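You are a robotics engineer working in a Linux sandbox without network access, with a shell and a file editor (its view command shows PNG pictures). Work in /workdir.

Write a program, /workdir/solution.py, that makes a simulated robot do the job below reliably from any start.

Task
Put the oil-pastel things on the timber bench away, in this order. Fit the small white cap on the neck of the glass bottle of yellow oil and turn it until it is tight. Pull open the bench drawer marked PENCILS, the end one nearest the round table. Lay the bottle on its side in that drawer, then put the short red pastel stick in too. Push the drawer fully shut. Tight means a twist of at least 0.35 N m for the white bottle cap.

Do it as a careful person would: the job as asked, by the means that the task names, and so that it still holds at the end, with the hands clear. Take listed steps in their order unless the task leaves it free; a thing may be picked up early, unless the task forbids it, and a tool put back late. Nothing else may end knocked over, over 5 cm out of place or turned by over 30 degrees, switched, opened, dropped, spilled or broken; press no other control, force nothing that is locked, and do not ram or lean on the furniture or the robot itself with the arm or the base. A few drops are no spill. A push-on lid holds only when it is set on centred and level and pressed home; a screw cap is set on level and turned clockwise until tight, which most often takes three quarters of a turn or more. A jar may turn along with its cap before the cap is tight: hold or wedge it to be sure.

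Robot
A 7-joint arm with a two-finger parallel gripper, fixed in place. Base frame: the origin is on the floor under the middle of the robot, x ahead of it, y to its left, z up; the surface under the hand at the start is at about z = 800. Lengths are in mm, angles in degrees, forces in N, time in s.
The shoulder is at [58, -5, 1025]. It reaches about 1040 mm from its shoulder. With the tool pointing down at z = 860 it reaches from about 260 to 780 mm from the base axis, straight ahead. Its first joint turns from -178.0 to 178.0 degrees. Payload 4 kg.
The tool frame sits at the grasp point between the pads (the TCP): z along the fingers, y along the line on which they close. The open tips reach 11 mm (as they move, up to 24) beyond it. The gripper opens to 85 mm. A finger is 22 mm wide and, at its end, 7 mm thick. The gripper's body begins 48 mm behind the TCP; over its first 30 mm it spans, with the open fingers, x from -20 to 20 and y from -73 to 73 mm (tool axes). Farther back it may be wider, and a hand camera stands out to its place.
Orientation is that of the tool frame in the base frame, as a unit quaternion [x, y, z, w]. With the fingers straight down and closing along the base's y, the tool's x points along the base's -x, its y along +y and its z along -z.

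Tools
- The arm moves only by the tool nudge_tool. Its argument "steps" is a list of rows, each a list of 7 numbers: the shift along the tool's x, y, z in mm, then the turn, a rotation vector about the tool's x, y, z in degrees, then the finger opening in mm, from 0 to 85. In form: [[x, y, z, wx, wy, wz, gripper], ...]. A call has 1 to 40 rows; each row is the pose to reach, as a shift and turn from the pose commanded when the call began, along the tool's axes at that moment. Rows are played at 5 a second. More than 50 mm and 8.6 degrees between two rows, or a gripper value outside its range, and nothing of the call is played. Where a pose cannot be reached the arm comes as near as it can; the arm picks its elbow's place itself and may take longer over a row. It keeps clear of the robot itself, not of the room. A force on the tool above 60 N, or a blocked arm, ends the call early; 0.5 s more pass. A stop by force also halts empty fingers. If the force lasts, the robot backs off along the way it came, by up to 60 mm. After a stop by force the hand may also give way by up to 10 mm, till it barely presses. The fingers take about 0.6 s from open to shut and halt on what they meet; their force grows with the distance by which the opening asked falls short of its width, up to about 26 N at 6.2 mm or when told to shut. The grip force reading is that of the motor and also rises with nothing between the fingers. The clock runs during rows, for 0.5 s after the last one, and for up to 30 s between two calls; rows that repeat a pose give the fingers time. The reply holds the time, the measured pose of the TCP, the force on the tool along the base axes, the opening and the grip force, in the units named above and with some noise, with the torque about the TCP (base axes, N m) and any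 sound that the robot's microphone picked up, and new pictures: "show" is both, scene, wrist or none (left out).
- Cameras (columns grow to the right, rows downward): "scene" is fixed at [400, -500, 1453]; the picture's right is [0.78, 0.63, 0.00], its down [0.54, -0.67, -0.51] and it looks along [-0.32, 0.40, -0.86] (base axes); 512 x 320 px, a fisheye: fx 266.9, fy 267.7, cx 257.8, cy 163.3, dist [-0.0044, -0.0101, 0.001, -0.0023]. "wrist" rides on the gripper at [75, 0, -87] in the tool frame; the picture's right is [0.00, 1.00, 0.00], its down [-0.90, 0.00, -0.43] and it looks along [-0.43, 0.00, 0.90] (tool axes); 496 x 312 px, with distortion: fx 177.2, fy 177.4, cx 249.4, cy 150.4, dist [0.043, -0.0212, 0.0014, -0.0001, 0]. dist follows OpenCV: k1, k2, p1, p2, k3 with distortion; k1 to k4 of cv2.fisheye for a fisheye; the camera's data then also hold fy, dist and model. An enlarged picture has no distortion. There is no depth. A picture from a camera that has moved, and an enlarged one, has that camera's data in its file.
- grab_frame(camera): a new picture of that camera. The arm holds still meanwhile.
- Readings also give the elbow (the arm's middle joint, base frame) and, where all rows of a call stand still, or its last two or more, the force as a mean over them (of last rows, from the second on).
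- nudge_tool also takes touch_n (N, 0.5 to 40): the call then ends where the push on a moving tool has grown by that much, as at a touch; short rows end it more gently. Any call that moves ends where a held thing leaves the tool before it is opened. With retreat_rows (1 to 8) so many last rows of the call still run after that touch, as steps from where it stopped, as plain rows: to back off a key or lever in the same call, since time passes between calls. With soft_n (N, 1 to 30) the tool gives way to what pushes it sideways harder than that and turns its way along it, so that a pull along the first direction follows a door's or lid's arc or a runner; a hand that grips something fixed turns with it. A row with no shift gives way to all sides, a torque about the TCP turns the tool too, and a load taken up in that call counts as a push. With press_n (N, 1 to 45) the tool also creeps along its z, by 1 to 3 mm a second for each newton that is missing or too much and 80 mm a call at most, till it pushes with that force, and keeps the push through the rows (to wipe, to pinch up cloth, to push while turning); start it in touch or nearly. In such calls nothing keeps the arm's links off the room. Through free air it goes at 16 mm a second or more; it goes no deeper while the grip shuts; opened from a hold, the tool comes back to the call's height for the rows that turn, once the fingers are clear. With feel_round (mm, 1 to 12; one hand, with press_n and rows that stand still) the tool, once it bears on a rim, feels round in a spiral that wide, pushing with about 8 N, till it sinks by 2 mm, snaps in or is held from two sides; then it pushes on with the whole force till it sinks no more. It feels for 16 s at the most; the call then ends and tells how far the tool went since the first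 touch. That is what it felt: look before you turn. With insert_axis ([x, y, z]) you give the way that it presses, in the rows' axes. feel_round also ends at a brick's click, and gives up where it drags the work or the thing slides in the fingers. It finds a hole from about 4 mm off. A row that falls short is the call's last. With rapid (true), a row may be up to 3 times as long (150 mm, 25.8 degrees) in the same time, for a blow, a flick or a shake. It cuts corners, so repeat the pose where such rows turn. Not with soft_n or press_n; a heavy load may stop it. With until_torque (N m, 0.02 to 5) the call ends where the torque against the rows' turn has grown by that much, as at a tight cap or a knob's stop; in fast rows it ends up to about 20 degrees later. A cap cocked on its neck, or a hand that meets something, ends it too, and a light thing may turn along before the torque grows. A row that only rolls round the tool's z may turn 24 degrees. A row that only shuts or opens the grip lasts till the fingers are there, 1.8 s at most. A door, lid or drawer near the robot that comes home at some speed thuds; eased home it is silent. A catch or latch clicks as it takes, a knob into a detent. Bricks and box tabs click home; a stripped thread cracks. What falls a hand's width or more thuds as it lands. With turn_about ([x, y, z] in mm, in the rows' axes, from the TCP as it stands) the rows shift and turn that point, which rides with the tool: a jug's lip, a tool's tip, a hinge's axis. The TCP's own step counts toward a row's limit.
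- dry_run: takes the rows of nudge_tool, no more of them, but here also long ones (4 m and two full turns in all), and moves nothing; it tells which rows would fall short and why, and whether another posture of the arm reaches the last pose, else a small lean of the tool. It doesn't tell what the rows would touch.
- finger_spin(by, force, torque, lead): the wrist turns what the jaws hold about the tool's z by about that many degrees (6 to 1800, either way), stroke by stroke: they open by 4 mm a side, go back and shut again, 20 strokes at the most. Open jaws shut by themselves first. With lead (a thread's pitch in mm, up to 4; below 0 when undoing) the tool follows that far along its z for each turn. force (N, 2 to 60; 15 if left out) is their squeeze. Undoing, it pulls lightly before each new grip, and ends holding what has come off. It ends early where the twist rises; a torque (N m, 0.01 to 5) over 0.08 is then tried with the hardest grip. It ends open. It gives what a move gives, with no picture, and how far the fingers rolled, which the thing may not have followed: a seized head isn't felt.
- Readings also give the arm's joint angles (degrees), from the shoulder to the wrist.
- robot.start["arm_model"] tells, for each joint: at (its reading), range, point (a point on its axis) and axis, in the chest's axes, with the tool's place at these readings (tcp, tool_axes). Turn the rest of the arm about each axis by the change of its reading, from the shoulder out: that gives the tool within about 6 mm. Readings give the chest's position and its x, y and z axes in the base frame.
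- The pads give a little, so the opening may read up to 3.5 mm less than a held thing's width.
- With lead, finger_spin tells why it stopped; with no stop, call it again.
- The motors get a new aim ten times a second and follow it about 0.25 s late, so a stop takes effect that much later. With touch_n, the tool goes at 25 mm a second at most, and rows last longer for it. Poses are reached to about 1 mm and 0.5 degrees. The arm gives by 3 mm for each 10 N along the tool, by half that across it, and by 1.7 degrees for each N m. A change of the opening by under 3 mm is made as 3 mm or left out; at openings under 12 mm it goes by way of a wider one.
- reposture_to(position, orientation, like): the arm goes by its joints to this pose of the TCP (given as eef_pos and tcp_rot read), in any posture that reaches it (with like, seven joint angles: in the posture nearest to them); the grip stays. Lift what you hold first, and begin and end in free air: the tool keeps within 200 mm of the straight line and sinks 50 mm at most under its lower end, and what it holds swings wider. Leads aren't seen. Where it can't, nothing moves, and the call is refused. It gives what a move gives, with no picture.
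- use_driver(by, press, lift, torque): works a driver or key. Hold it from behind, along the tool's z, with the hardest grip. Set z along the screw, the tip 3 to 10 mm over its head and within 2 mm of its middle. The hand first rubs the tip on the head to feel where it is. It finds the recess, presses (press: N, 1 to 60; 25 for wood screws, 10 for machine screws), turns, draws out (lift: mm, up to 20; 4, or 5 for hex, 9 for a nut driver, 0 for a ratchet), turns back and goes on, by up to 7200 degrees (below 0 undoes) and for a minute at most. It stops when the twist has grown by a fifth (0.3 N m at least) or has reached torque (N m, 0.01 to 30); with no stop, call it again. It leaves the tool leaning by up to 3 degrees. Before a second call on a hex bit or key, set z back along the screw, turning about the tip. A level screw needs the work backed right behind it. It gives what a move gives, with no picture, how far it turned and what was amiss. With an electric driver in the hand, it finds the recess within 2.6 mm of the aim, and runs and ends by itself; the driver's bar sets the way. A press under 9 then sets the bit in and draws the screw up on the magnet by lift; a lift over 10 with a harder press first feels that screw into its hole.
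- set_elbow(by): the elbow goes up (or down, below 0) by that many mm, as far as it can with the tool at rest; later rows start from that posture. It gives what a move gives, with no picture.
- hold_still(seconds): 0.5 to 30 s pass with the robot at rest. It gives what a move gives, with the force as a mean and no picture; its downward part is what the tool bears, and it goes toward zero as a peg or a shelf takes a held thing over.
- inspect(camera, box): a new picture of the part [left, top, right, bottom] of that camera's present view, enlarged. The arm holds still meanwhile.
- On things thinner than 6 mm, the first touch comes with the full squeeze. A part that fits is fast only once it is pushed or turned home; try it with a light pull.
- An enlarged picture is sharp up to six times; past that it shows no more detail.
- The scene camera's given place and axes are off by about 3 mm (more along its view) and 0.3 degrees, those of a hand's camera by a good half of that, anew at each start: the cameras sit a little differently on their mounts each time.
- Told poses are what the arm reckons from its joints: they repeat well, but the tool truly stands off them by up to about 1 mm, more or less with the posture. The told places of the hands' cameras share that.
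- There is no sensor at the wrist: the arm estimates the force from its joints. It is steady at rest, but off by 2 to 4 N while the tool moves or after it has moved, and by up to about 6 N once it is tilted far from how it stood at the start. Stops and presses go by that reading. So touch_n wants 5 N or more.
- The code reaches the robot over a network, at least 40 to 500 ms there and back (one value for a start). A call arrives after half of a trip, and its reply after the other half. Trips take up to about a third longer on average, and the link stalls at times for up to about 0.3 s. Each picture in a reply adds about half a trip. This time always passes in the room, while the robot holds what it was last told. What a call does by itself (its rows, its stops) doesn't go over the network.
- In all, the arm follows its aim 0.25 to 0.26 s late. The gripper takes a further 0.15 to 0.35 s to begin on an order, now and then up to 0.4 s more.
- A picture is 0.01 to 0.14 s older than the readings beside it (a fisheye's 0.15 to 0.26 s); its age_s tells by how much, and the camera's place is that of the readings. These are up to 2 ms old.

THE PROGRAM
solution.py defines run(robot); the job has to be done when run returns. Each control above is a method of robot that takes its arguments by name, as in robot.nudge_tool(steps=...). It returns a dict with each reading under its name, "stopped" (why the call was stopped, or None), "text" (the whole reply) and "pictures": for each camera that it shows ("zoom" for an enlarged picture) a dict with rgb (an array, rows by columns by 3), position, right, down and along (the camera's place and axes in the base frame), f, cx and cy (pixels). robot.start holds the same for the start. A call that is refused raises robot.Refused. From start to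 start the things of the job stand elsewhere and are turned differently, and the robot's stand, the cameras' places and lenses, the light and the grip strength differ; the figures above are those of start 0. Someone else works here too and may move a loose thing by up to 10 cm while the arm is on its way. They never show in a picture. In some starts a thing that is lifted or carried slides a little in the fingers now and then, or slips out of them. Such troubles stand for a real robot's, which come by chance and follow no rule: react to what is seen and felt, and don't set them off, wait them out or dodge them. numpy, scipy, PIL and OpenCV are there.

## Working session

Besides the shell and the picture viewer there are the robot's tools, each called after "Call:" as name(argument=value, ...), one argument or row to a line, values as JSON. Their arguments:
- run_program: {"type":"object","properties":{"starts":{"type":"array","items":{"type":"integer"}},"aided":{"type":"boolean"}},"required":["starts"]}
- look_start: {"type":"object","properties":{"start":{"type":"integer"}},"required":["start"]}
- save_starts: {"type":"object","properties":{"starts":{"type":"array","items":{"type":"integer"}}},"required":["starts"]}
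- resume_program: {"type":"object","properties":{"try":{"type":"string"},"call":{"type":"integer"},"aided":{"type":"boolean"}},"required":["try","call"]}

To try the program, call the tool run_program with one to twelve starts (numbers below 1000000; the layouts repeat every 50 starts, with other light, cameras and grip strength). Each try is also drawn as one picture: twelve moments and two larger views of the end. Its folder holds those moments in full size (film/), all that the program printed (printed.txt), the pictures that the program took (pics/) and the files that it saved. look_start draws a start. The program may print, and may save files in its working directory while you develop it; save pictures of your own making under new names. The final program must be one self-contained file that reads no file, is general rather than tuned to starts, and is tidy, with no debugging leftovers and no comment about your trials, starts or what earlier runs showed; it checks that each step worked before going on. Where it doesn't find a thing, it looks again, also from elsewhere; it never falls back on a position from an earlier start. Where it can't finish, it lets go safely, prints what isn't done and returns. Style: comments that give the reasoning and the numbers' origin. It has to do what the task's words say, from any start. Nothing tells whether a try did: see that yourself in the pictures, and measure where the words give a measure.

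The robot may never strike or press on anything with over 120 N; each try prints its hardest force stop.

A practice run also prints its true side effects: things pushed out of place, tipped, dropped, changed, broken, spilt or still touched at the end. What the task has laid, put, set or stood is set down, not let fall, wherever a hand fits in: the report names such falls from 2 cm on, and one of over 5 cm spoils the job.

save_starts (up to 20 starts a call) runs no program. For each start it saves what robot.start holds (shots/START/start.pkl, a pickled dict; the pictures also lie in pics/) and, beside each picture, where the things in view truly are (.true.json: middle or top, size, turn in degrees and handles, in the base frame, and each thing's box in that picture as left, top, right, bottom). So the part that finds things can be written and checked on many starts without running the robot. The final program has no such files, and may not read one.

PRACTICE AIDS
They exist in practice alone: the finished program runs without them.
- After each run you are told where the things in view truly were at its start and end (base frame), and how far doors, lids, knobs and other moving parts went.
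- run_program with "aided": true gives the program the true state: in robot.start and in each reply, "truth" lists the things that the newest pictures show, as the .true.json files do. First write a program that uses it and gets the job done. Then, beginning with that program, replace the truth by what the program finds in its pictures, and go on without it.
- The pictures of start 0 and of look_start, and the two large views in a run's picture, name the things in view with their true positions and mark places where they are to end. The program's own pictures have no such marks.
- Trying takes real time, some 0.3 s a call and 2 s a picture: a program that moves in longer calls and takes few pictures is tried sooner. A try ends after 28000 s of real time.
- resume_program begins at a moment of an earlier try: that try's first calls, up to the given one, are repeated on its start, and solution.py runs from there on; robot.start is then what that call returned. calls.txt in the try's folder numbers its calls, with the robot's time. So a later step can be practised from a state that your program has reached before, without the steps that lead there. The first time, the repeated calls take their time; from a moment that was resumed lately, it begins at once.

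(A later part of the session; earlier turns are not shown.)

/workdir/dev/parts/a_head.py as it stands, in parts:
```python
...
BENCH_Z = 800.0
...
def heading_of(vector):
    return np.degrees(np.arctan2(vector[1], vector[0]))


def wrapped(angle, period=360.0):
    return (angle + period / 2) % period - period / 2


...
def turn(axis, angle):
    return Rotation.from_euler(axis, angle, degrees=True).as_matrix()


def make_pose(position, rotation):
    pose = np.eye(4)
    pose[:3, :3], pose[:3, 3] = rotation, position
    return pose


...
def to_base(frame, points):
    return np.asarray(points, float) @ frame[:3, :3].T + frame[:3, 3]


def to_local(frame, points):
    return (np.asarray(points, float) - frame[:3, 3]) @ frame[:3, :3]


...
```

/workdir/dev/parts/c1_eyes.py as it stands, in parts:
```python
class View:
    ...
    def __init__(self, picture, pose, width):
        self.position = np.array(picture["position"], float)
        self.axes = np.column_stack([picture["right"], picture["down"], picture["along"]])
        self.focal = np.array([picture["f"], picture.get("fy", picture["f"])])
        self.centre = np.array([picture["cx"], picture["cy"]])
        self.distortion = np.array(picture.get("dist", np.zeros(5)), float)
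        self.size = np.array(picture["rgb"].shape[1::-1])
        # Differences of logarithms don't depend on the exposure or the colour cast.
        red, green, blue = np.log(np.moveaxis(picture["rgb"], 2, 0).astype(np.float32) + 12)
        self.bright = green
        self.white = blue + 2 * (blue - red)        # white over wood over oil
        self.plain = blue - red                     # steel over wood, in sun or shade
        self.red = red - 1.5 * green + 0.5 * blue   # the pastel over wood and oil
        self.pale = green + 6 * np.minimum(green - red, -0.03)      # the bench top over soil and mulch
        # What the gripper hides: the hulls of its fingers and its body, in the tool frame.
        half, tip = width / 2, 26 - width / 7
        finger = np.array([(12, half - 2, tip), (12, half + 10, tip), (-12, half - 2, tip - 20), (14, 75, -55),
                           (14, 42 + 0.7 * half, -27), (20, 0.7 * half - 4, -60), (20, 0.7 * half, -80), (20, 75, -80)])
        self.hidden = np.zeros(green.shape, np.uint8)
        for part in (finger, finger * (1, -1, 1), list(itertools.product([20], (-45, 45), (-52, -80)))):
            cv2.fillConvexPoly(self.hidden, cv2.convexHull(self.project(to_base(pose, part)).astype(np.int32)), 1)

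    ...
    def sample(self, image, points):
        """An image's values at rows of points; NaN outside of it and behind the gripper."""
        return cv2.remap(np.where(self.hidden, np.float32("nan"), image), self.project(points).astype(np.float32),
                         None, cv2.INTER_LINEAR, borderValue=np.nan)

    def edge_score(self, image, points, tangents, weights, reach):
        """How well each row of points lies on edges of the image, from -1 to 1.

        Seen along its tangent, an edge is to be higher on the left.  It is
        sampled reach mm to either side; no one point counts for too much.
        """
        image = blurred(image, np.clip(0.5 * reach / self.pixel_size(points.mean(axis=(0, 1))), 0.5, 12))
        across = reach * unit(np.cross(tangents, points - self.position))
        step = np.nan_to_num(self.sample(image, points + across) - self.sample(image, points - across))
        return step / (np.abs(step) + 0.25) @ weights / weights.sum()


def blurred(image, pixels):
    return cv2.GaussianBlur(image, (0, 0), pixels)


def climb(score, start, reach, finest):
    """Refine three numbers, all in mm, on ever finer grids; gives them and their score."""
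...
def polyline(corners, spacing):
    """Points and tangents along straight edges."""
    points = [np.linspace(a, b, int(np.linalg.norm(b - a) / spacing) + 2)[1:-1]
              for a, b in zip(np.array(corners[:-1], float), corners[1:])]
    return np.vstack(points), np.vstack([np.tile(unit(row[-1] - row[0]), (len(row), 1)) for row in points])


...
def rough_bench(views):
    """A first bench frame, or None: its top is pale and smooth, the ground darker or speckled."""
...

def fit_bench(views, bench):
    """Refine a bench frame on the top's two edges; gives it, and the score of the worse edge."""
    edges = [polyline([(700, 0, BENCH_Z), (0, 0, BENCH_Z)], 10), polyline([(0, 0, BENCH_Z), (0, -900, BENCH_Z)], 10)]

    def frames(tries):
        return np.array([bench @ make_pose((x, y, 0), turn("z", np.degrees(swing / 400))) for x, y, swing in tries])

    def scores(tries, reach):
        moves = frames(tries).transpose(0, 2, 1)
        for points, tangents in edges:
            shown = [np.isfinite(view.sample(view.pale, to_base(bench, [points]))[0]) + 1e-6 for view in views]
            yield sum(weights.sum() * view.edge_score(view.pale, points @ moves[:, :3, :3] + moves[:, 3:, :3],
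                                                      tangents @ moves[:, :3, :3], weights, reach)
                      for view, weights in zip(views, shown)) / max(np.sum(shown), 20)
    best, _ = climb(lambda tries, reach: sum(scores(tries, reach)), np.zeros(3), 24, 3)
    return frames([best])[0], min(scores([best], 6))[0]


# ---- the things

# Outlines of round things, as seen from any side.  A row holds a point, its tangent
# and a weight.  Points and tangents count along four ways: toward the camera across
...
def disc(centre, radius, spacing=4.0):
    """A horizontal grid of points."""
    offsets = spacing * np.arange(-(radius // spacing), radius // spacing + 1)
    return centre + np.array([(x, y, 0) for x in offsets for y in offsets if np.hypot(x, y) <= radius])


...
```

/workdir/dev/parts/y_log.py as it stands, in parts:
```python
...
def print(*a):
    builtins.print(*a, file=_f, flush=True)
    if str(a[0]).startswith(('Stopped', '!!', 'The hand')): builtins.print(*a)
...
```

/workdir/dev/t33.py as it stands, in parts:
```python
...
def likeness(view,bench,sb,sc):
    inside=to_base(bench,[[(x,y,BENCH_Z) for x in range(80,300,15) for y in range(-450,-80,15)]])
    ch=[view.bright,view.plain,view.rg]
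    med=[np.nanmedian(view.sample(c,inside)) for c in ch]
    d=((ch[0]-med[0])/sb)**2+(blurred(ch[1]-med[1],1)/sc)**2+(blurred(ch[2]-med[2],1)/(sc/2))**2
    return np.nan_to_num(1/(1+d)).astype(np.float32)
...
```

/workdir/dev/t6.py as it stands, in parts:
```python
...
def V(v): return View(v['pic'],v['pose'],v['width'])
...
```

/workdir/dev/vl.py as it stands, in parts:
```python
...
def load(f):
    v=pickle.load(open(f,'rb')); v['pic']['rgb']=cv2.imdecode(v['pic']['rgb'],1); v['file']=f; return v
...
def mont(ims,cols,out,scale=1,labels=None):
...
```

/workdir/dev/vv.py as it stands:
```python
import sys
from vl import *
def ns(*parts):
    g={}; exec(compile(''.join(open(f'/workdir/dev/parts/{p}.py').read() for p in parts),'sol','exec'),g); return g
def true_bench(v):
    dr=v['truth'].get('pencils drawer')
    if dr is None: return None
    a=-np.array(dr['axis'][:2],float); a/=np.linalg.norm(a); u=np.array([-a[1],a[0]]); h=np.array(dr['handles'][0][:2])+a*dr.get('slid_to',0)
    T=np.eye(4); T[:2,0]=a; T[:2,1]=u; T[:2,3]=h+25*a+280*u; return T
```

```bash
cd /workdir/dev; python - <<'E'
def rep(p,a,b):
    s=open(p).read(); assert s.count(a)==1,(p,a); open(p,'w').write(s.replace(a,b))
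p='parts/c1_eyes.py'
rep(p,'''        self.pale = green + 6 * np.minimum(green - red, -0.03)      # the bench top over soil and mulch
''','')
rep(p,'''    def edge_score(self, image, points, tangents, weights, reach):
''','''    def likeness(self, points):
        """An image of how like each pixel is to most of those points; blank if they don't show.
        The spreads are about twice those that grain and dappled shade give to the bench top."""
        unlike = 1.0
        for image, spread in (self.bright, 0.45), (blurred(self.plain, 1), 0.2), (blurred(self.red, 1), 0.1):
            values = self.sample(image, np.array([points]))
            if np.isfinite(values).sum() < 20:
                return np.zeros_like(image)
            unlike += ((image - np.nanmedian(values)) / spread) ** 2
        return 1.5 / unlike

    def edge_score(self, image, points, tangents, weights, reach):
''')
s=open(p).read()
old=s[s.index("def fit_bench"):s.index("# ---- the things")]
rep(p,old,'''def fit_bench(views, bench):
    """Refine a bench frame on the top's two edges; gives it, and the score of the worse edge.
    The ground beyond them may be brighter or darker, and has shadows with straight edges too."""
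    edges = [polyline([(700, 0, BENCH_Z), (0, 0, BENCH_Z)], 10), polyline([(0, 0, BENCH_Z), (0, -900, BENCH_Z)], 10)]
    images = [view.likeness(to_base(bench, disc(np.array([230, -260, BENCH_Z]), 170, 15))) for view in views]

    def frames(tries):
        return np.array([bench @ make_pose((x, y, 0), turn("z", np.degrees(swing / 400))) for x, y, swing in tries])

    def scores(tries, reach):
        moves = frames(tries).transpose(0, 2, 1)
        for points, tangents in edges:
            shown = [np.isfinite(view.sample(view.bright, to_base(bench, [points]))[0]) + 1e-6 for view in views]
            yield sum(weights.sum() * view.edge_score(image, points @ moves[:, :3, :3] + moves[:, 3:, :3],
                                                      tangents @ moves[:, :3, :3], weights, reach)
                      for view, image, weights in zip(views, images, shown)) / max(np.sum(shown), 20)
    best, _ = climb(lambda tries, reach: sum(scores(tries, reach)), np.zeros(3), 24, 3)
    return frames([best])[0], min(scores([best], 6))[0]


''')
E
cat > t34.py <<'E'
from t6 import *
import sys,pickle,re
rows=[]; rng=np.random.default_rng(int(sys.argv[1]))
def err(B,b): return round(float(np.abs([to_local(B,to_base(b,(0,-283,0)))[0],to_local(B,to_base(b,(200,0,0)))[1]]).max()),1), round(float(wrapped(heading_of(b[:3,0])-heading_of(B[:3,0]))),1)
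for d in sorted(glob.glob('/workdir/runs/02[6-9]_*')+glob.glob('/workdir/runs/03*'))[int(sys.argv[1])::2]:
    hs=sorted(glob.glob(d+'/v*_find_handle.pkl'))
    if len(hs)<2: continue
    B=load(hs[-1])['bench']; fs=sorted(glob.glob(d+'/v*_find_bench.pkl')); vs=[load(f) for f in fs]
    views=[V(v) for v in vs if v['bench'] is None]; w=V(vs[-1])
    r=dict(lab=d.split('/')[-1][:3]+':'+lab(fs[-1]),n=len(views))
    rb=rough_bench(views); r['rough']=err(B,rb)+(1,)
    mb,q=fit_bench(views,rb); r['multi']=err(B,mb)+(round(q,2),)
    b,q=fit_bench([w],mb); r['final']=err(B,b)+(round(q,2),)
    b,q=fit_bench([w],rb); r['direct']=err(B,b)+(round(q,2),)
    r['false']=[]
    for k in range(8):
        s=B@make_pose((*rng.uniform(-400,400,2),0),turn('z',rng.choice([0,0,90,180,270])+rng.uniform(-10,10)))
        b,q=fit_bench([w],s)
        if err(B,b)[0]>20 or abs(err(B,b)[1])>5: r['false'].append(round(float(q),2))
    rows.append(r)
pickle.dump(rows,open(f'/tmp/rows{sys.argv[1]}.pkl','wb'))
E
export OMP_NUM_THREADS=1; time (python t34.py 0 & python t34.py 1; wait); cat > t35.py <<'E'
import pickle,numpy as np
A=pickle.load(open('/tmp/rows0.pkl','rb'))+pickle.load(open('/tmp/rows1.pkl','rb')); print(len(A))
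for k in ('rough','multi','final','direct'):
    e=np.array([r[k] for r in A],float); print(k,np.percentile(e[:,0],[50,90,100]),np.percentile(abs(e[:,1]),[50,90,100]),'q',np.percentile(e[e[:,0]<15,2],[0,5,50]).round(2),[(r['lab'],r[k]) for r in A if r[k][0]>(15 if k!='rough' else 60)][:7])
print(sorted([(float(r['final'][2]),r['lab']) for r in A])[:6])
print(sorted(sum([r['false'] for r in A],[]))[-12:])
E
python t35.py
```

```text
85
rough [30.   44.66 54.  ] [ 0.2  6.  12. ] q [1. 1. 1.] []
multi [ 3.3   6.42 54.3 ] [0.2 0.4 3.7] q [0.31 0.41 0.66] [('027:134:009', (15.3, -0.2, np.float64(0.26))), ('030:162:008', (54.3, -3.7, np.float64(0.14)))]
final [3.3  5.56 9.2 ] [0.2 0.4 1.3] q [0.25 0.57 0.77] []
direct [ 3.3   5.78 52.9 ] [0.2 0.4 1.3] q [0.47 0.57 0.73] [('030:162:008', (52.9, -0.2, np.float64(0.15))), ('036:179:009', (19.8, 0.2, np.float64(0.08)))]
[(0.25, '030:162:008'), (0.3, '036:179:009'), (0.5, '031:8:011'), (0.5, '036:188:008'), (0.56, '030:165:008'), (0.61, '030:157:011')]
[0.28, 0.29, 0.3, 0.3, 0.32, 0.33, 0.33, 0.35, 0.39, 0.41, 0.45, 0.52]
real	0m47.829s
user	1m31.774s
sys	0m0.228s
```

```bash
cd /workdir/dev; cat > t36.py <<'E'
from t6 import *
ims=[]
for d in ('030_start162','036_start179','031_start8','036_start188'):
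    d='/workdir/runs/'+d; B=load(sorted(glob.glob(d+'/v*_find_handle.pkl'))[-1])['bench']; v=load(sorted(glob.glob(d+'/v*_find_bench.pkl'))[-1]); w=V(v)
    L=w.likeness(to_base(B, disc(np.array([230, -260, BENCH_Z]), 170, 15)))
    ims+=[v['pic']['rgb'],np.dstack([(L/1.5*255).astype(np.uint8)]*3)]; print(fit_bench([w],B)[1])
mont(ims,4,'/workdir/view/m.png',0.75)
E
python t36.py
```

```text
0.3201362917340316
0.28737972458030253
0.4618078809360155
0.5120957839426747
```

View /workdir/view/m.png

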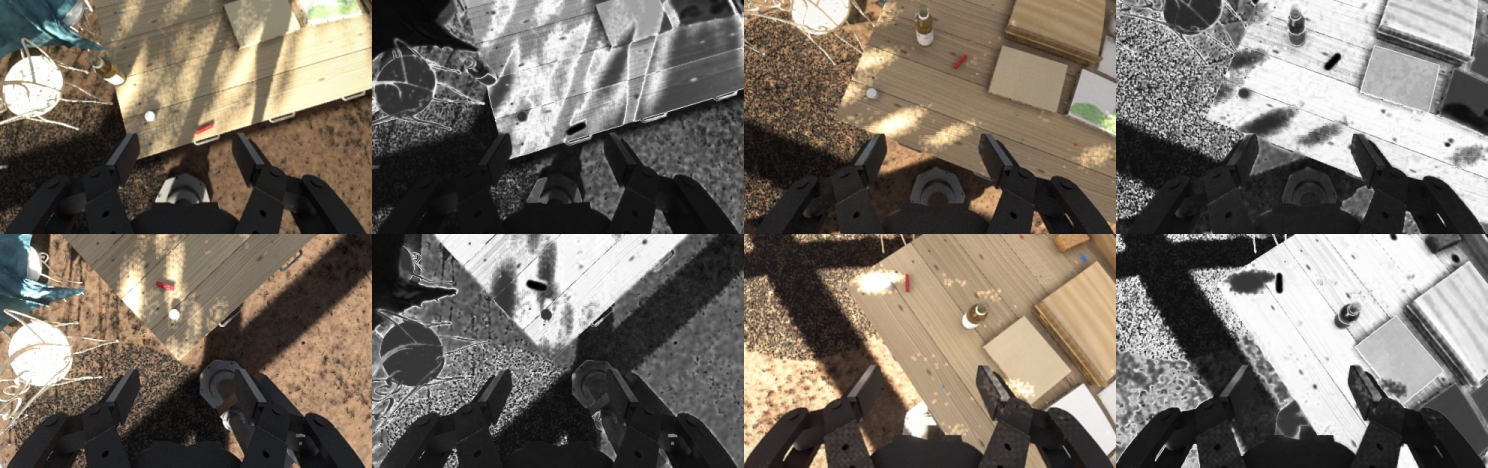

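```bash
cd /workdir/dev; ls parts; wc -l parts/*; cat build.sh; cat parts/c1_eyes.py
```

```text
a_head.py
b_plan.py
c0_thing.py
c1_eyes.py
c1_view.py
d_job.py
x_shim.py
y_log.py
z_collect.py
z_fault.py
   145 parts/a_head.py
   309 parts/b_plan.py
    71 parts/c0_thing.py
   352 parts/c1_eyes.py
   223 parts/c1_view.py
   758 parts/d_job.py
    69 parts/x_shim.py
    57 parts/y_log.py
     8 parts/z_collect.py
    51 parts/z_fault.py
  2043 total
#!/bin/bash
cd /workdir/dev/parts
case $1 in
 dev) cat a_head.py b_plan.py c0_thing.py c1_eyes.py d_job.py y_log.py > /workdir/solution.py;;
 final) cat a_head.py b_plan.py c0_thing.py c1_eyes.py d_job.py > /workdir/solution.py;;
esac
python -m py_compile /workdir/solution.py; wc -l /workdir/solution.py


class View:
    """A picture with its camera, taken with the hand at a pose and the fingers at a width."""

    def __init__(self, picture, pose, width):
        self.position = np.array(picture["position"], float)
        self.axes = np.column_stack([picture["right"], picture["down"], picture["along"]])
        self.focal = np.array([picture["f"], picture.get("fy", picture["f"])])
        self.centre = np.array([picture["cx"], picture["cy"]])
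        self.distortion = np.array(picture.get("dist", np.zeros(5)), float)
        self.size = np.array(picture["rgb"].shape[1::-1])
        # Differences of logarithms don't depend on the exposure or the colour cast.
        red, green, blue = np.log(np.moveaxis(picture["rgb"], 2, 0).astype(np.float32) + 12)
        self.bright = green
        self.white = blue + 2 * (blue - red)        # white over wood over oil
        self.plain = blue - red                     # steel over wood, in sun or shade
        self.red = red - 1.5 * green + 0.5 * blue   # the pastel over wood and oil
        # What the gripper hides: the hulls of its fingers and its body, in the tool frame.
        half, tip = width / 2, 26 - width / 7
        finger = np.array([(12, half - 2, tip), (12, half + 10, tip), (-12, half - 2, tip - 20), (14, 75, -55),
                           (14, 42 + 0.7 * half, -27), (20, 0.7 * half - 4, -60), (20, 0.7 * half, -80), (20, 75, -80)])
        self.hidden = np.zeros(green.shape, np.uint8)
        for part in (finger, finger * (1, -1, 1), list(itertools.product([20], (-45, 45), (-52, -80)))):
            cv2.fillConvexPoly(self.hidden, cv2.convexHull(self.project(to_base(pose, part)).astype(np.int32)), 1)

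    def project(self, points):
        """Column and row of points; far outside the picture for those that are behind."""
        local = (points - self.position) @ self.axes
        flat = local[..., :2] / np.maximum(local[..., 2:], 1e-3)
        x, y = flat[..., :1], flat[..., 1:]
        k1, k2, p1, p2, k3 = self.distortion
        # The polynomial holds within the picture only, and would fold far points back into it.
        square = np.minimum(x * x + y * y, 3)
        bend = 1 + square * (k1 + square * (k2 + square * k3)) + 2 * np.clip(p1 * y + p2 * x, -0.01, 0.01)
        return np.clip((flat * bend + square * (p2, p1)) * self.focal + self.centre, -9999, 9999)

    def pixel_size(self, point):
        """In mm, at a point."""
        return np.linalg.norm(point - self.position) / self.focal[0]

    def sample(self, image, points):
        """An image's values at rows of points; NaN outside of it and behind the gripper."""
        return cv2.remap(np.where(self.hidden, np.float32("nan"), image), self.project(points).astype(np.float32),
                         None, cv2.INTER_LINEAR, borderValue=np.nan)

    def likeness(self, points):
        """An image of how like each pixel is to most of those points; blank if they don't show.
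        The spreads are about twice those that grain and dappled shade give to the bench top."""
        unlike = 1.0
        for image, spread in (self.bright, 0.45), (blurred(self.plain, 1), 0.2), (blurred(self.red, 1), 0.1):
            values = self.sample(image, np.array([points]))
            if np.isfinite(values).sum() < 20:
                return np.zeros_like(image)
            unlike += ((image - np.nanmedian(values)) / spread) ** 2
        return 1.5 / unlike

    def edge_score(self, image, points, tangents, weights, reach):
        """How well each row of points lies on edges of the image, from -1 to 1.

        Seen along its tangent, an edge is to be higher on the left.  It is
        sampled reach mm to either side; no one point counts for too much.
        """
        image = blurred(image, np.clip(0.5 * reach / self.pixel_size(points.mean(axis=(0, 1))), 0.5, 12))
        across = reach * unit(np.cross(tangents, points - self.position))
        step = np.nan_to_num(self.sample(image, points + across) - self.sample(image, points - across))
        return step / (np.abs(step) + 0.25) @ weights / weights.sum()


def blurred(image, pixels):
    return cv2.GaussianBlur(image, (0, 0), pixels)


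def climb(score, start, reach, finest):
    """Refine three numbers, all in mm, on ever finer grids; gives them and their score."""
    steps = np.array(list(itertools.product(range(-2, 3), repeat=3)))
    while True:
        for _ in range(4):
            tries = start + 0.5 * reach * steps
            scores = score(tries, reach)
            start = tries[np.argmax(scores)]
            if np.abs(steps[np.argmax(scores)]).max() < 2:
                break
        if reach <= finest:
            return start, scores.max()
        reach /= 2


def polyline(corners, spacing):
    """Points and tangents along straight edges."""
    points = [np.linspace(a, b, int(np.linalg.norm(b - a) / spacing) + 2)[1:-1]
              for a, b in zip(np.array(corners[:-1], float), corners[1:])]
    return np.vstack(points), np.vstack([np.tile(unit(row[-1] - row[0]), (len(row), 1)) for row in points])


# ---- the bench

def rough_bench(views):
    """A first bench frame, or None: its top is pale and smooth, the ground darker or speckled."""
    cell, half, arm = 16.0, 150, 75
    offsets = cell * np.arange(-half, half + 1)
    plane = np.dstack([*np.meshgrid(offsets, offsets), np.full((len(offsets),) * 2, BENCH_Z)])
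    votes = []
    for view in views:
        grain = np.abs(blurred(view.bright, 1.2) - blurred(view.bright, 3))
        # In sun and shade this is about 9.5 for the top, and 7 to 8 for the ground.
        smooth = blurred(view.bright, 3) - np.log(blurred(grain, 3) + 0.003)
        votes.append(view.sample(np.tanh(smooth - 8.4), plane))
    votes = (np.nansum(votes, axis=0) / np.maximum(np.isfinite(votes).sum(axis=0), 1)).astype(np.float32)
    corners, around = plane[arm:-arm, arm:-arm], plane[half - arm:half + arm + 1, half - arm:half + arm + 1]
    best, bench = 0, None
    for heading in range(0, 360, 3):
        inward, left = level(heading), level(heading + 90)
        x, y = around @ inward, around @ left
        # Left out are the canvases, the chairs, and the drawers' fronts that may show under the edge.
        bare = (x > 0) & (y < 0) & (x < np.where(y > CLUTTER_Y, 650, CLUTTER_X))
        ground = ((x < -40) | (y > 20) & (x < 300)) * np.exp(-np.maximum(-x, y).clip(0) / 300)
        template = bare - ground - 0.5 * ((y > 0) & (y < 100) & (x > 300))
        beside_robot = np.maximum(corners @ inward, -corners @ left) > 150
        scores = cv2.matchTemplate(votes, template.astype(np.float32), cv2.TM_CCORR)
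        _, score, _, (column, row) = cv2.minMaxLoc(scores, beside_robot.astype(np.uint8))
        if score > best:
            best, bench = score, make_pose(at_height(corners[row, column], 0), turn("z", heading))
    return bench


def fit_bench(views, bench):
    """Refine a bench frame on the top's two edges; gives it, and the score of the worse edge.
    The ground beyond them may be brighter or darker, and has shadows with straight edges too."""
    edges = [polyline([(700, 0, BENCH_Z), (0, 0, BENCH_Z)], 10), polyline([(0, 0, BENCH_Z), (0, -900, BENCH_Z)], 10)]
    images = [view.likeness(to_base(bench, disc(np.array([230, -260, BENCH_Z]), 170, 15))) for view in views]

    def frames(tries):
        return np.array([bench @ make_pose((x, y, 0), turn("z", np.degrees(swing / 400))) for x, y, swing in tries])

    def scores(tries, reach):
        moves = frames(tries).transpose(0, 2, 1)
        for points, tangents in edges:
            shown = [np.isfinite(view.sample(view.bright, to_base(bench, [points]))[0]) + 1e-6 for view in views]
            yield sum(weights.sum() * view.edge_score(image, points @ moves[:, :3, :3] + moves[:, 3:, :3],
                                                      tangents @ moves[:, :3, :3], weights, reach)
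                      for view, image, weights in zip(views, images, shown)) / max(np.sum(shown), 20)
    best, _ = climb(lambda tries, reach: sum(scores(tries, reach)), np.zeros(3), 24, 3)
    return frames([best])[0], min(scores([best], 6))[0]


# ---- the things

# Outlines of round things, as seen from any side.  A row holds a point, its tangent
# and a weight.  Points and tangents count along four ways: toward the camera across
# the axis, to the picture's right, along the axis from the foot, and the picture's up.

def rim(height, radius, begin, end, weight, count=12):
    """Part of a circle round the axis; 0 degrees is nearest to the camera.
    With rising angles the whiter side is above the near half, and within the far one."""
    angle, way = np.radians(np.linspace(begin, end, count)), np.sign(end - begin)
    cos, sin, one = np.cos(angle), np.sin(angle), np.ones(count)
    return np.column_stack([radius * cos, radius * sin, height * one, 0 * one,
                            -way * sin, way * cos, 0 * one, 0 * one, weight / count * one])


def flanks(begin, end, radius, weight, count=4):
    """Both sides of a cylinder; with rising heights it is whiter than what is behind it."""
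    return np.array([(0, side * radius, height, 0, 0, 0, side * np.sign(end - begin), 0, weight / count / 2)
                     for side in (-1, 1) for height in np.linspace(begin, end, count)])


def dome(height, radius, weight, count=5):
    """Both sides of a dark half ball, short of its top."""
    return np.array([(0, side * radius * np.cos(angle), height, radius * np.sin(angle),
                      0, np.sin(angle), 0, -side * np.cos(angle), weight / count / 2)
                     for side in (-1, 1) for angle in np.radians(np.linspace(0, 35, count))])


def stick_ends(length, weight):
    """The upper and lower edges at both ends of a square stick."""
    return np.array([(near, across, height, 0, 0, way, 0, 0, weight / 8)
                     for height, way in ((0, 1), (length, -1)) for near in (-5, 5) for across in (-3, 3)])


# Heights and radii as fitted to wrist pictures.  The glass neck hardly shows; the white ring under it does.
RING = np.vstack([rim(119.0, 15.1, -90, 90, 2), rim(125.2, 12.5, 80, -80, 1.5)])
LABEL = np.vstack([rim(76.2, BOTTLE_RADIUS, 75, -75, 2), rim(19.3, BOTTLE_RADIUS, -75, 75, 1)])
BODY = np.vstack([LABEL, flanks(90, 80, BOTTLE_RADIUS, 1, 2), dome(90, BOTTLE_RADIUS, 1)])
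CAPPED_TOP = np.vstack([rim(119.0, 15.1, -70, 70, 1.5), rim(146.1, 17.3, 100, 260, 1), flanks(128, 143, 17.3, 1.5)])
CAP = np.vstack([rim(21.3, 17.3, 90, 270, 4.5), flanks(5, 16, 17.3, 1, 2),
                 rim(21.3, 17.3, -80, 80, 2), rim(0, 17.3, -80, 80, 2.5)])
# Of a cap on its side, the end that faces the camera counts as its top.
LYING_CAP = np.vstack([rim(21.3, 17.3, 90, 270, 4), flanks(4, 18, 17.3, 3, 3), rim(0, 17.3, -80, 80, 3)])
CAP_HOLLOW = rim(21.5, 13.9, 180, -165, 1, 24)
HELD_CAP = np.vstack([rim(21.3, 17.15, 110, 250, 1, 20), rim(0, 17.15, -80, 80, 1, 20)])
PASTEL = np.vstack([flanks(4, PASTEL_LENGTH - 4, 6.8, 2, 8), stick_ends(PASTEL_LENGTH, 1)])
HANDLE_BAR = flanks(-40, 40, 4.1, 1, 10)
# The PENCILS label, from the bar's middle along the bench's axes.
HANDLE_LABEL = polyline([(37.5, 40, 29), (37.5, -40, 29), (37.5, -40, 49.3), (37.5, 40, 49.3), (37.5, 40, 29)], 5)

# In an enlarged picture a thing in full view scores about 0.7, and other things 0.2 to 0.4.
# The bottle scores less where the gap in its label faces the camera.
ENOUGH, SURE = {"bottle": 0.38, "cap": 0.5, "pastel": 0.5}, 0.6


def lay_out(view, outline, feet, axes):
    """An outline's points, tangents and weights, for things with these feet and axes."""
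    axes = np.broadcast_to(axes, feet.shape)
    back = unit(view.position - feet - outline[:, 2].mean() * axes)
    right = unit(np.cross(axes, back) + 1e-9)
    ways = np.stack([np.cross(right, axes), right, axes, np.cross(back, right)], axis=1)
    return feet[:, None] + outline[:, :4] @ ways, outline[:, 4:8] @ ways, outline[:, 8]


def rate(view, thing, shifts, reach, outline=None):
    """How well a picture shows the thing after each of those shifts."""
    if outline is None:
        bottle = np.vstack([BODY, CAPPED_TOP if thing.capped else RING])
        outline = {"cap": LYING_CAP if thing.lying else CAP, "pastel": PASTEL, "bottle": bottle}[thing.name]
    middles, headings = thing.shift_by(shifts)
    angles = np.radians(headings)
    axes = np.column_stack([np.cos(angles), np.sin(angles), 0 * angles]) if thing.lying else UP
    image = view.red if thing.name == "pastel" else view.white
    return view.edge_score(image, *lay_out(view, outline, middles - thing.length / 2 * axes, axes), reach)


def fit(view, thing):
    """The thing as it best fits a picture near its given place, and the score."""
    def score(shifts, reach):
        # Its height is known, but for the few mm that the camera may be off.
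        return rate(view, thing, shifts, reach) - 0.003 * (shifts[:, 2] * (not thing.lying)) ** 2
    finest = max(2.0 if thing.lying and thing.name != "cap" else 0.5, 1.2 * view.pixel_size(thing.middle))
    best, quality = climb(score, np.zeros(3), 4.0, finest)
    return thing.shifted(best), quality


def scan(view, thing, places, count):
    """The likeliest few of many places for a thing, well apart, as fits with their scores."""
    angles = np.arange(0, 180 if thing.name == "pastel" else 360, 15 if thing.lying else 360)
    shifts = np.vstack([np.column_stack([(places - thing.middle)[:, :2], np.full(len(places), swing)])
                        for swing in np.radians(angles) * thing.footprint])
    scores = np.concatenate([rate(view, thing, part, 4.0) for part in np.array_split(shifts, 1 + len(shifts) // 4000)])
    found = []
    for _ in range(count):
        best = shifts[np.argmax(scores)]
        found.append(fit(view, thing.shifted(best)))
        scores[np.linalg.norm((shifts - best)[:, :2], axis=1) < 25] = -1
    return found


def disc(centre, radius, spacing=4.0):
    """A horizontal grid of points."""
    offsets = spacing * np.arange(-(radius // spacing), radius // spacing + 1)
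    return centre + np.array([(x, y, 0) for x in offsets for y in offsets if np.hypot(x, y) <= radius])


class Eyes:
    """Takes wrist pictures and finds things in them."""

    def __init__(self, hand):
        self.hand = hand
        # The camera rides on the hand, so one picture tells where a point will lie in any other.
        self.first_pose = hand.pose
        self.first_view = View(hand.reading["pictures"]["wrist"], hand.pose, hand.width)

    def view(self):
        picture = self.hand.robot.grab_frame(camera="wrist")["pictures"]["wrist"]
        return View(picture, self.hand.pose, self.hand.width)

    def zoom(self, point, span, width=None):
        """An enlarged picture that shows span mm round a point.  It has an exposure of
        its own, and so also shows what the sun bleaches in the whole picture."""
        first = self.first_view
        point = to_base(self.first_pose, to_local(self.hand.pose, point))
        pixels = first.project(point + span / 2 * np.vstack([first.axes.T[:2], -first.axes.T[:2]]))
        extent = first.size * np.clip((np.ptp(pixels, axis=0) / first.size).max(), 0.17, 1)
        corner = np.clip(pixels.mean(axis=0) - extent / 2, 0, first.size - extent)
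        reply = self.hand.robot.inspect(camera="wrist", box=[int(edge) for edge in (*corner, *(corner + extent))])
        return View(reply["pictures"]["zoom"], self.hand.pose, width or self.hand.width)

    def close_look(self, thing):
        """The best fit within 30 mm of a thing's supposed place, and its score."""
        view = self.zoom(thing.middle, thing.length + 75)

        def best(state):
            state = state.resting_on(BENCH_Z if state.on_top else DRAWER_FLOOR_Z)
            seen, score = max(scan(view, state, disc(state.middle, 30), 2), key=lambda found: found[1])
            # An outline that is free to turn fits anything about 0.1 better than the upright one does.
            return seen, score - 0.1 * state.fallen
        if thing.name != "cap":
            return best(thing)
        cap, score = best(Thing("cap", thing.middle))
        if score < SURE:
            cap, score = max((cap, score), best(Thing("cap", thing.middle, lying=True)), key=lambda found: found[1])
        # Upside down, the edge of its dark hollow scores 0.7; its plain top, under 0.2.
        hollow = lay_out(view, CAP_HOLLOW, at_height(cap.middle, cap.floor)[None], UP)
        return cap._replace(inverted=not cap.lying and view.edge_score(view.bright, *hollow, 1.5)[0] > 0.35), score

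    def find(self, view, guesses, best=None, best_score=0):
        """Look in a picture for a thing, given as pairs of how and where it may lie.  Its likeliest
        places are then checked in enlarged pictures.  Gives it, or else the best that was known."""
        likely = [found for thing, places in guesses for found in scan(view, thing, places, 3)]
        for thing, score in sorted(likely, key=lambda found: -found[1])[:3]:
            if score > 0.6 * ENOUGH[thing.name] and best_score < SURE:
                thing, score = self.close_look(thing)
                if score > max(best_score, ENOUGH[thing.name]):
                    best, best_score = thing, score
        return best

    def find_again(self, thing):
        """A thing where it was, or as far off as someone may have moved it; else None."""
        seen, score = self.close_look(thing)
        if score > SURE or score > ENOUGH[thing.name] and thing.change_to(seen) < 10:
            return seen
        best = seen if score > ENOUGH[thing.name] else None
        return self.find(self.view(), [(thing, disc(thing.middle, 130))], best, score)

    def sag(self, bottle, gripped):
        """How far the capped bottle, which stood as given when it was gripped from that pose,
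        has since slid toward its foot.  The picture is read as if the hand were still there."""
        view, back = self.view(), gripped @ np.linalg.inv(self.hand.pose)
        view.position, view.axes = to_base(back, view.position), back[:3, :3] @ view.axes
        shifts = np.vstack([disc(-drop * UP, 4.5, 1.5) for drop in range(-4, 45, 2)])
        return -shifts[np.argmax(rate(view, bottle, shifts, 1.5, CAPPED_TOP)), 2]

    def cap_and_neck(self, cap, bottle):
        """The held cap's middle and the mouth of the bottle under it, each None if it
        doesn't show.  Both come from one picture, so that the camera's errors cancel."""
        view = self.zoom(cap.middle - 15 * UP, 75, width=85.0)
        places = []
        for thing, outline, enough in ((cap, HELD_CAP, 0.35), (bottle, RING, 0.55)):
            shifts = np.vstack([disc(height * UP, 10, 1.5) for height in (-6, -3, 0, 3)])
            start = shifts[np.argmax(rate(view, thing, shifts, 1.5, outline))]
            best, score = climb(lambda tries, reach: rate(view, thing, tries, reach, outline), start, 1.0, 0.25)
            places.append(thing.middle + best if score > enough else None)
        middle, neck = places
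        return middle, None if neck is None else neck + BOTTLE_HEIGHT / 2 * UP

    def find_handle(self, bench, expected):
        """The middle of the bar that has the label over it, anywhere along the drawer's way, or None."""
        axes = bench[:3, :3].T
        for span in (170, 1000):
            view = self.zoom(expected + 15 * UP, span)

            def score(shifts, reach):
                middles = expected + shifts @ axes
                points, tangents = (rows @ axes for rows in HANDLE_LABEL)
                bar = view.edge_score(view.plain, *lay_out(view, HANDLE_BAR, middles, axes[1]), reach)
                label = view.edge_score(view.white, middles[:, None] + points, tangents, np.ones(len(points)), reach)
                return (bar + label) / 2 - 0.001 * shifts[:, 2] ** 2
            shifts = np.array(list(itertools.product(range(-300, 301, 4), range(-16, 17, 4), (-3, 0, 3))), float)
            start = shifts[np.argmax(score(shifts, 3.0))]
            best, quality = climb(score, start, 2.0, max(1.0, view.pixel_size(expected)))
            if quality > 0.38:
                return expected + best @ axes
        return None
```

```bash
cd /workdir/dev; cat t34.py; echo ------; cat t35.py; echo -----; cat t36.py; diff old/parts_035/c1_eyes.py parts/c1_eyes.py
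```

```text
from t6 import *
import sys,pickle,re
rows=[]; rng=np.random.default_rng(int(sys.argv[1]))
def err(B,b): return round(float(np.abs([to_local(B,to_base(b,(0,-283,0)))[0],to_local(B,to_base(b,(200,0,0)))[1]]).max()),1), round(float(wrapped(heading_of(b[:3,0])-heading_of(B[:3,0]))),1)
for d in sorted(glob.glob('/workdir/runs/02[6-9]_*')+glob.glob('/workdir/runs/03*'))[int(sys.argv[1])::2]:
    hs=sorted(glob.glob(d+'/v*_find_handle.pkl'))
    if len(hs)<2: continue
    B=load(hs[-1])['bench']; fs=sorted(glob.glob(d+'/v*_find_bench.pkl')); vs=[load(f) for f in fs]
    views=[V(v) for v in vs if v['bench'] is None]; w=V(vs[-1])
    r=dict(lab=d.split('/')[-1][:3]+':'+lab(fs[-1]),n=len(views))
    rb=rough_bench(views); r['rough']=err(B,rb)+(1,)
    mb,q=fit_bench(views,rb); r['multi']=err(B,mb)+(round(q,2),)
    b,q=fit_bench([w],mb); r['final']=err(B,b)+(round(q,2),)
    b,q=fit_bench([w],rb); r['direct']=err(B,b)+(round(q,2),)
    r['false']=[]
    for k in range(8):
        s=B@make_pose((*rng.uniform(-400,400,2),0),turn('z',rng.choice([0,0,90,180,270])+rng.uniform(-10,10)))
        b,q=fit_bench([w],s)
        if err(B,b)[0]>20 or abs(err(B,b)[1])>5: r['false'].append(round(float(q),2))
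    rows.append(r)
pickle.dump(rows,open(f'/tmp/rows{sys.argv[1]}.pkl','wb'))
------
import pickle,numpy as np
A=pickle.load(open('/tmp/rows0.pkl','rb'))+pickle.load(open('/tmp/rows1.pkl','rb')); print(len(A))
for k in ('rough','multi','final','direct'):
    e=np.array([r[k] for r in A],float); print(k,np.percentile(e[:,0],[50,90,100]),np.percentile(abs(e[:,1]),[50,90,100]),'q',np.percentile(e[e[:,0]<15,2],[0,5,50]).round(2),[(r['lab'],r[k]) for r in A if r[k][0]>(15 if k!='rough' else 60)][:7])
print(sorted([(float(r['final'][2]),r['lab']) for r in A])[:6])
print(sorted(sum([r['false'] for r in A],[]))[-12:])
-----
from t6 import *
ims=[]
for d in ('030_start162','036_start179','031_start8','036_start188'):
    d='/workdir/runs/'+d; B=load(sorted(glob.glob(d+'/v*_find_handle.pkl'))[-1])['bench']; v=load(sorted(glob.glob(d+'/v*_find_bench.pkl'))[-1]); w=V(v)
    L=w.likeness(to_base(B, disc(np.array([230, -260, BENCH_Z]), 170, 15)))
    ims+=[v['pic']['rgb'],np.dstack([(L/1.5*255).astype(np.uint8)]*3)]; print(fit_bench([w],B)[1])
mont(ims,4,'/workdir/view/m.png',0.75)
19d18
<         self.pale = green + 6 * np.minimum(green - red, -0.03)      # the bench top over soil and mulch
47a47,57
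>     def likeness(self, points):
>         """An image of how like each pixel is to most of those points; blank if they don't show.
>         The spreads are about twice those that grain and dappled shade give to the bench top."""
>         unlike = 1.0
>         for image, spread in (self.bright, 0.45), (blurred(self.plain, 1), 0.2), (blurred(self.red, 1), 0.1):
>             values = self.sample(image, np.array([points]))
>             if np.isfinite(values).sum() < 20:
>                 return np.zeros_like(image)
>             unlike += ((image - np.nanmedian(values)) / spread) ** 2
>         return 1.5 / unlike
> 
118c128,129
<     """Refine a bench frame on the top's two edges; gives it, and the score of the worse edge."""
---
>     """Refine a bench frame on the top's two edges; gives it, and the score of the worse edge.
>     The ground beyond them may be brighter or darker, and has shadows with straight edges too."""
119a131
>     images = [view.likeness(to_base(bench, disc(np.array([230, -260, BENCH_Z]), 170, 15))) for view in views]
127,128c139,140
<             shown = [np.isfinite(view.sample(view.pale, to_base(bench, [points]))[0]) + 1e-6 for view in views]
<             yield sum(weights.sum() * view.edge_score(view.pale, points @ moves[:, :3, :3] + moves[:, 3:, :3],
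---
>             shown = [np.isfinite(view.sample(view.bright, to_base(bench, [points]))[0]) + 1e-6 for view in views]
>             yield sum(weights.sum() * view.edge_score(image, points @ moves[:, :3, :3] + moves[:, 3:, :3],
130c142
<                       for view, weights in zip(views, shown)) / max(np.sum(shown), 20)
---
>                       for view, image, weights in zip(views, images, shown)) / max(np.sum(shown), 20)
271c283,285
<             return max(scan(view, state, disc(state.middle, 30), 2), key=lambda found: found[1])
---
>             seen, score = max(scan(view, state, disc(state.middle, 30), 2), key=lambda found: found[1])
>             # An outline that is free to turn fits anything about 0.1 better than the upright one does.
>             return seen, score - 0.1 * state.fallen
276,280c290,291
<             # It may have fallen on its side.  An outline that is free to turn fits anything better, by about 0.1.
<             fallen, fallen_score = best(Thing("cap", thing.middle, lying=True))
<             if fallen_score - 0.1 > score:
<                 return fallen, fallen_score - 0.1
<         # Or it may be upside down: the edge of its dark hollow scores 0.7; its plain top, under 0.2.
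---
>             cap, score = max((cap, score), best(Thing("cap", thing.middle, lying=True)), key=lambda found: found[1])
>         # Upside down, the edge of its dark hollow scores 0.7; its plain top, under 0.2.
282c293
<         return cap._replace(inverted=view.edge_score(view.bright, *hollow, 1.5)[0] > 0.35), score
---
>         return cap._replace(inverted=not cap.lying and view.edge_score(view.bright, *hollow, 1.5)[0] > 0.35), score
```

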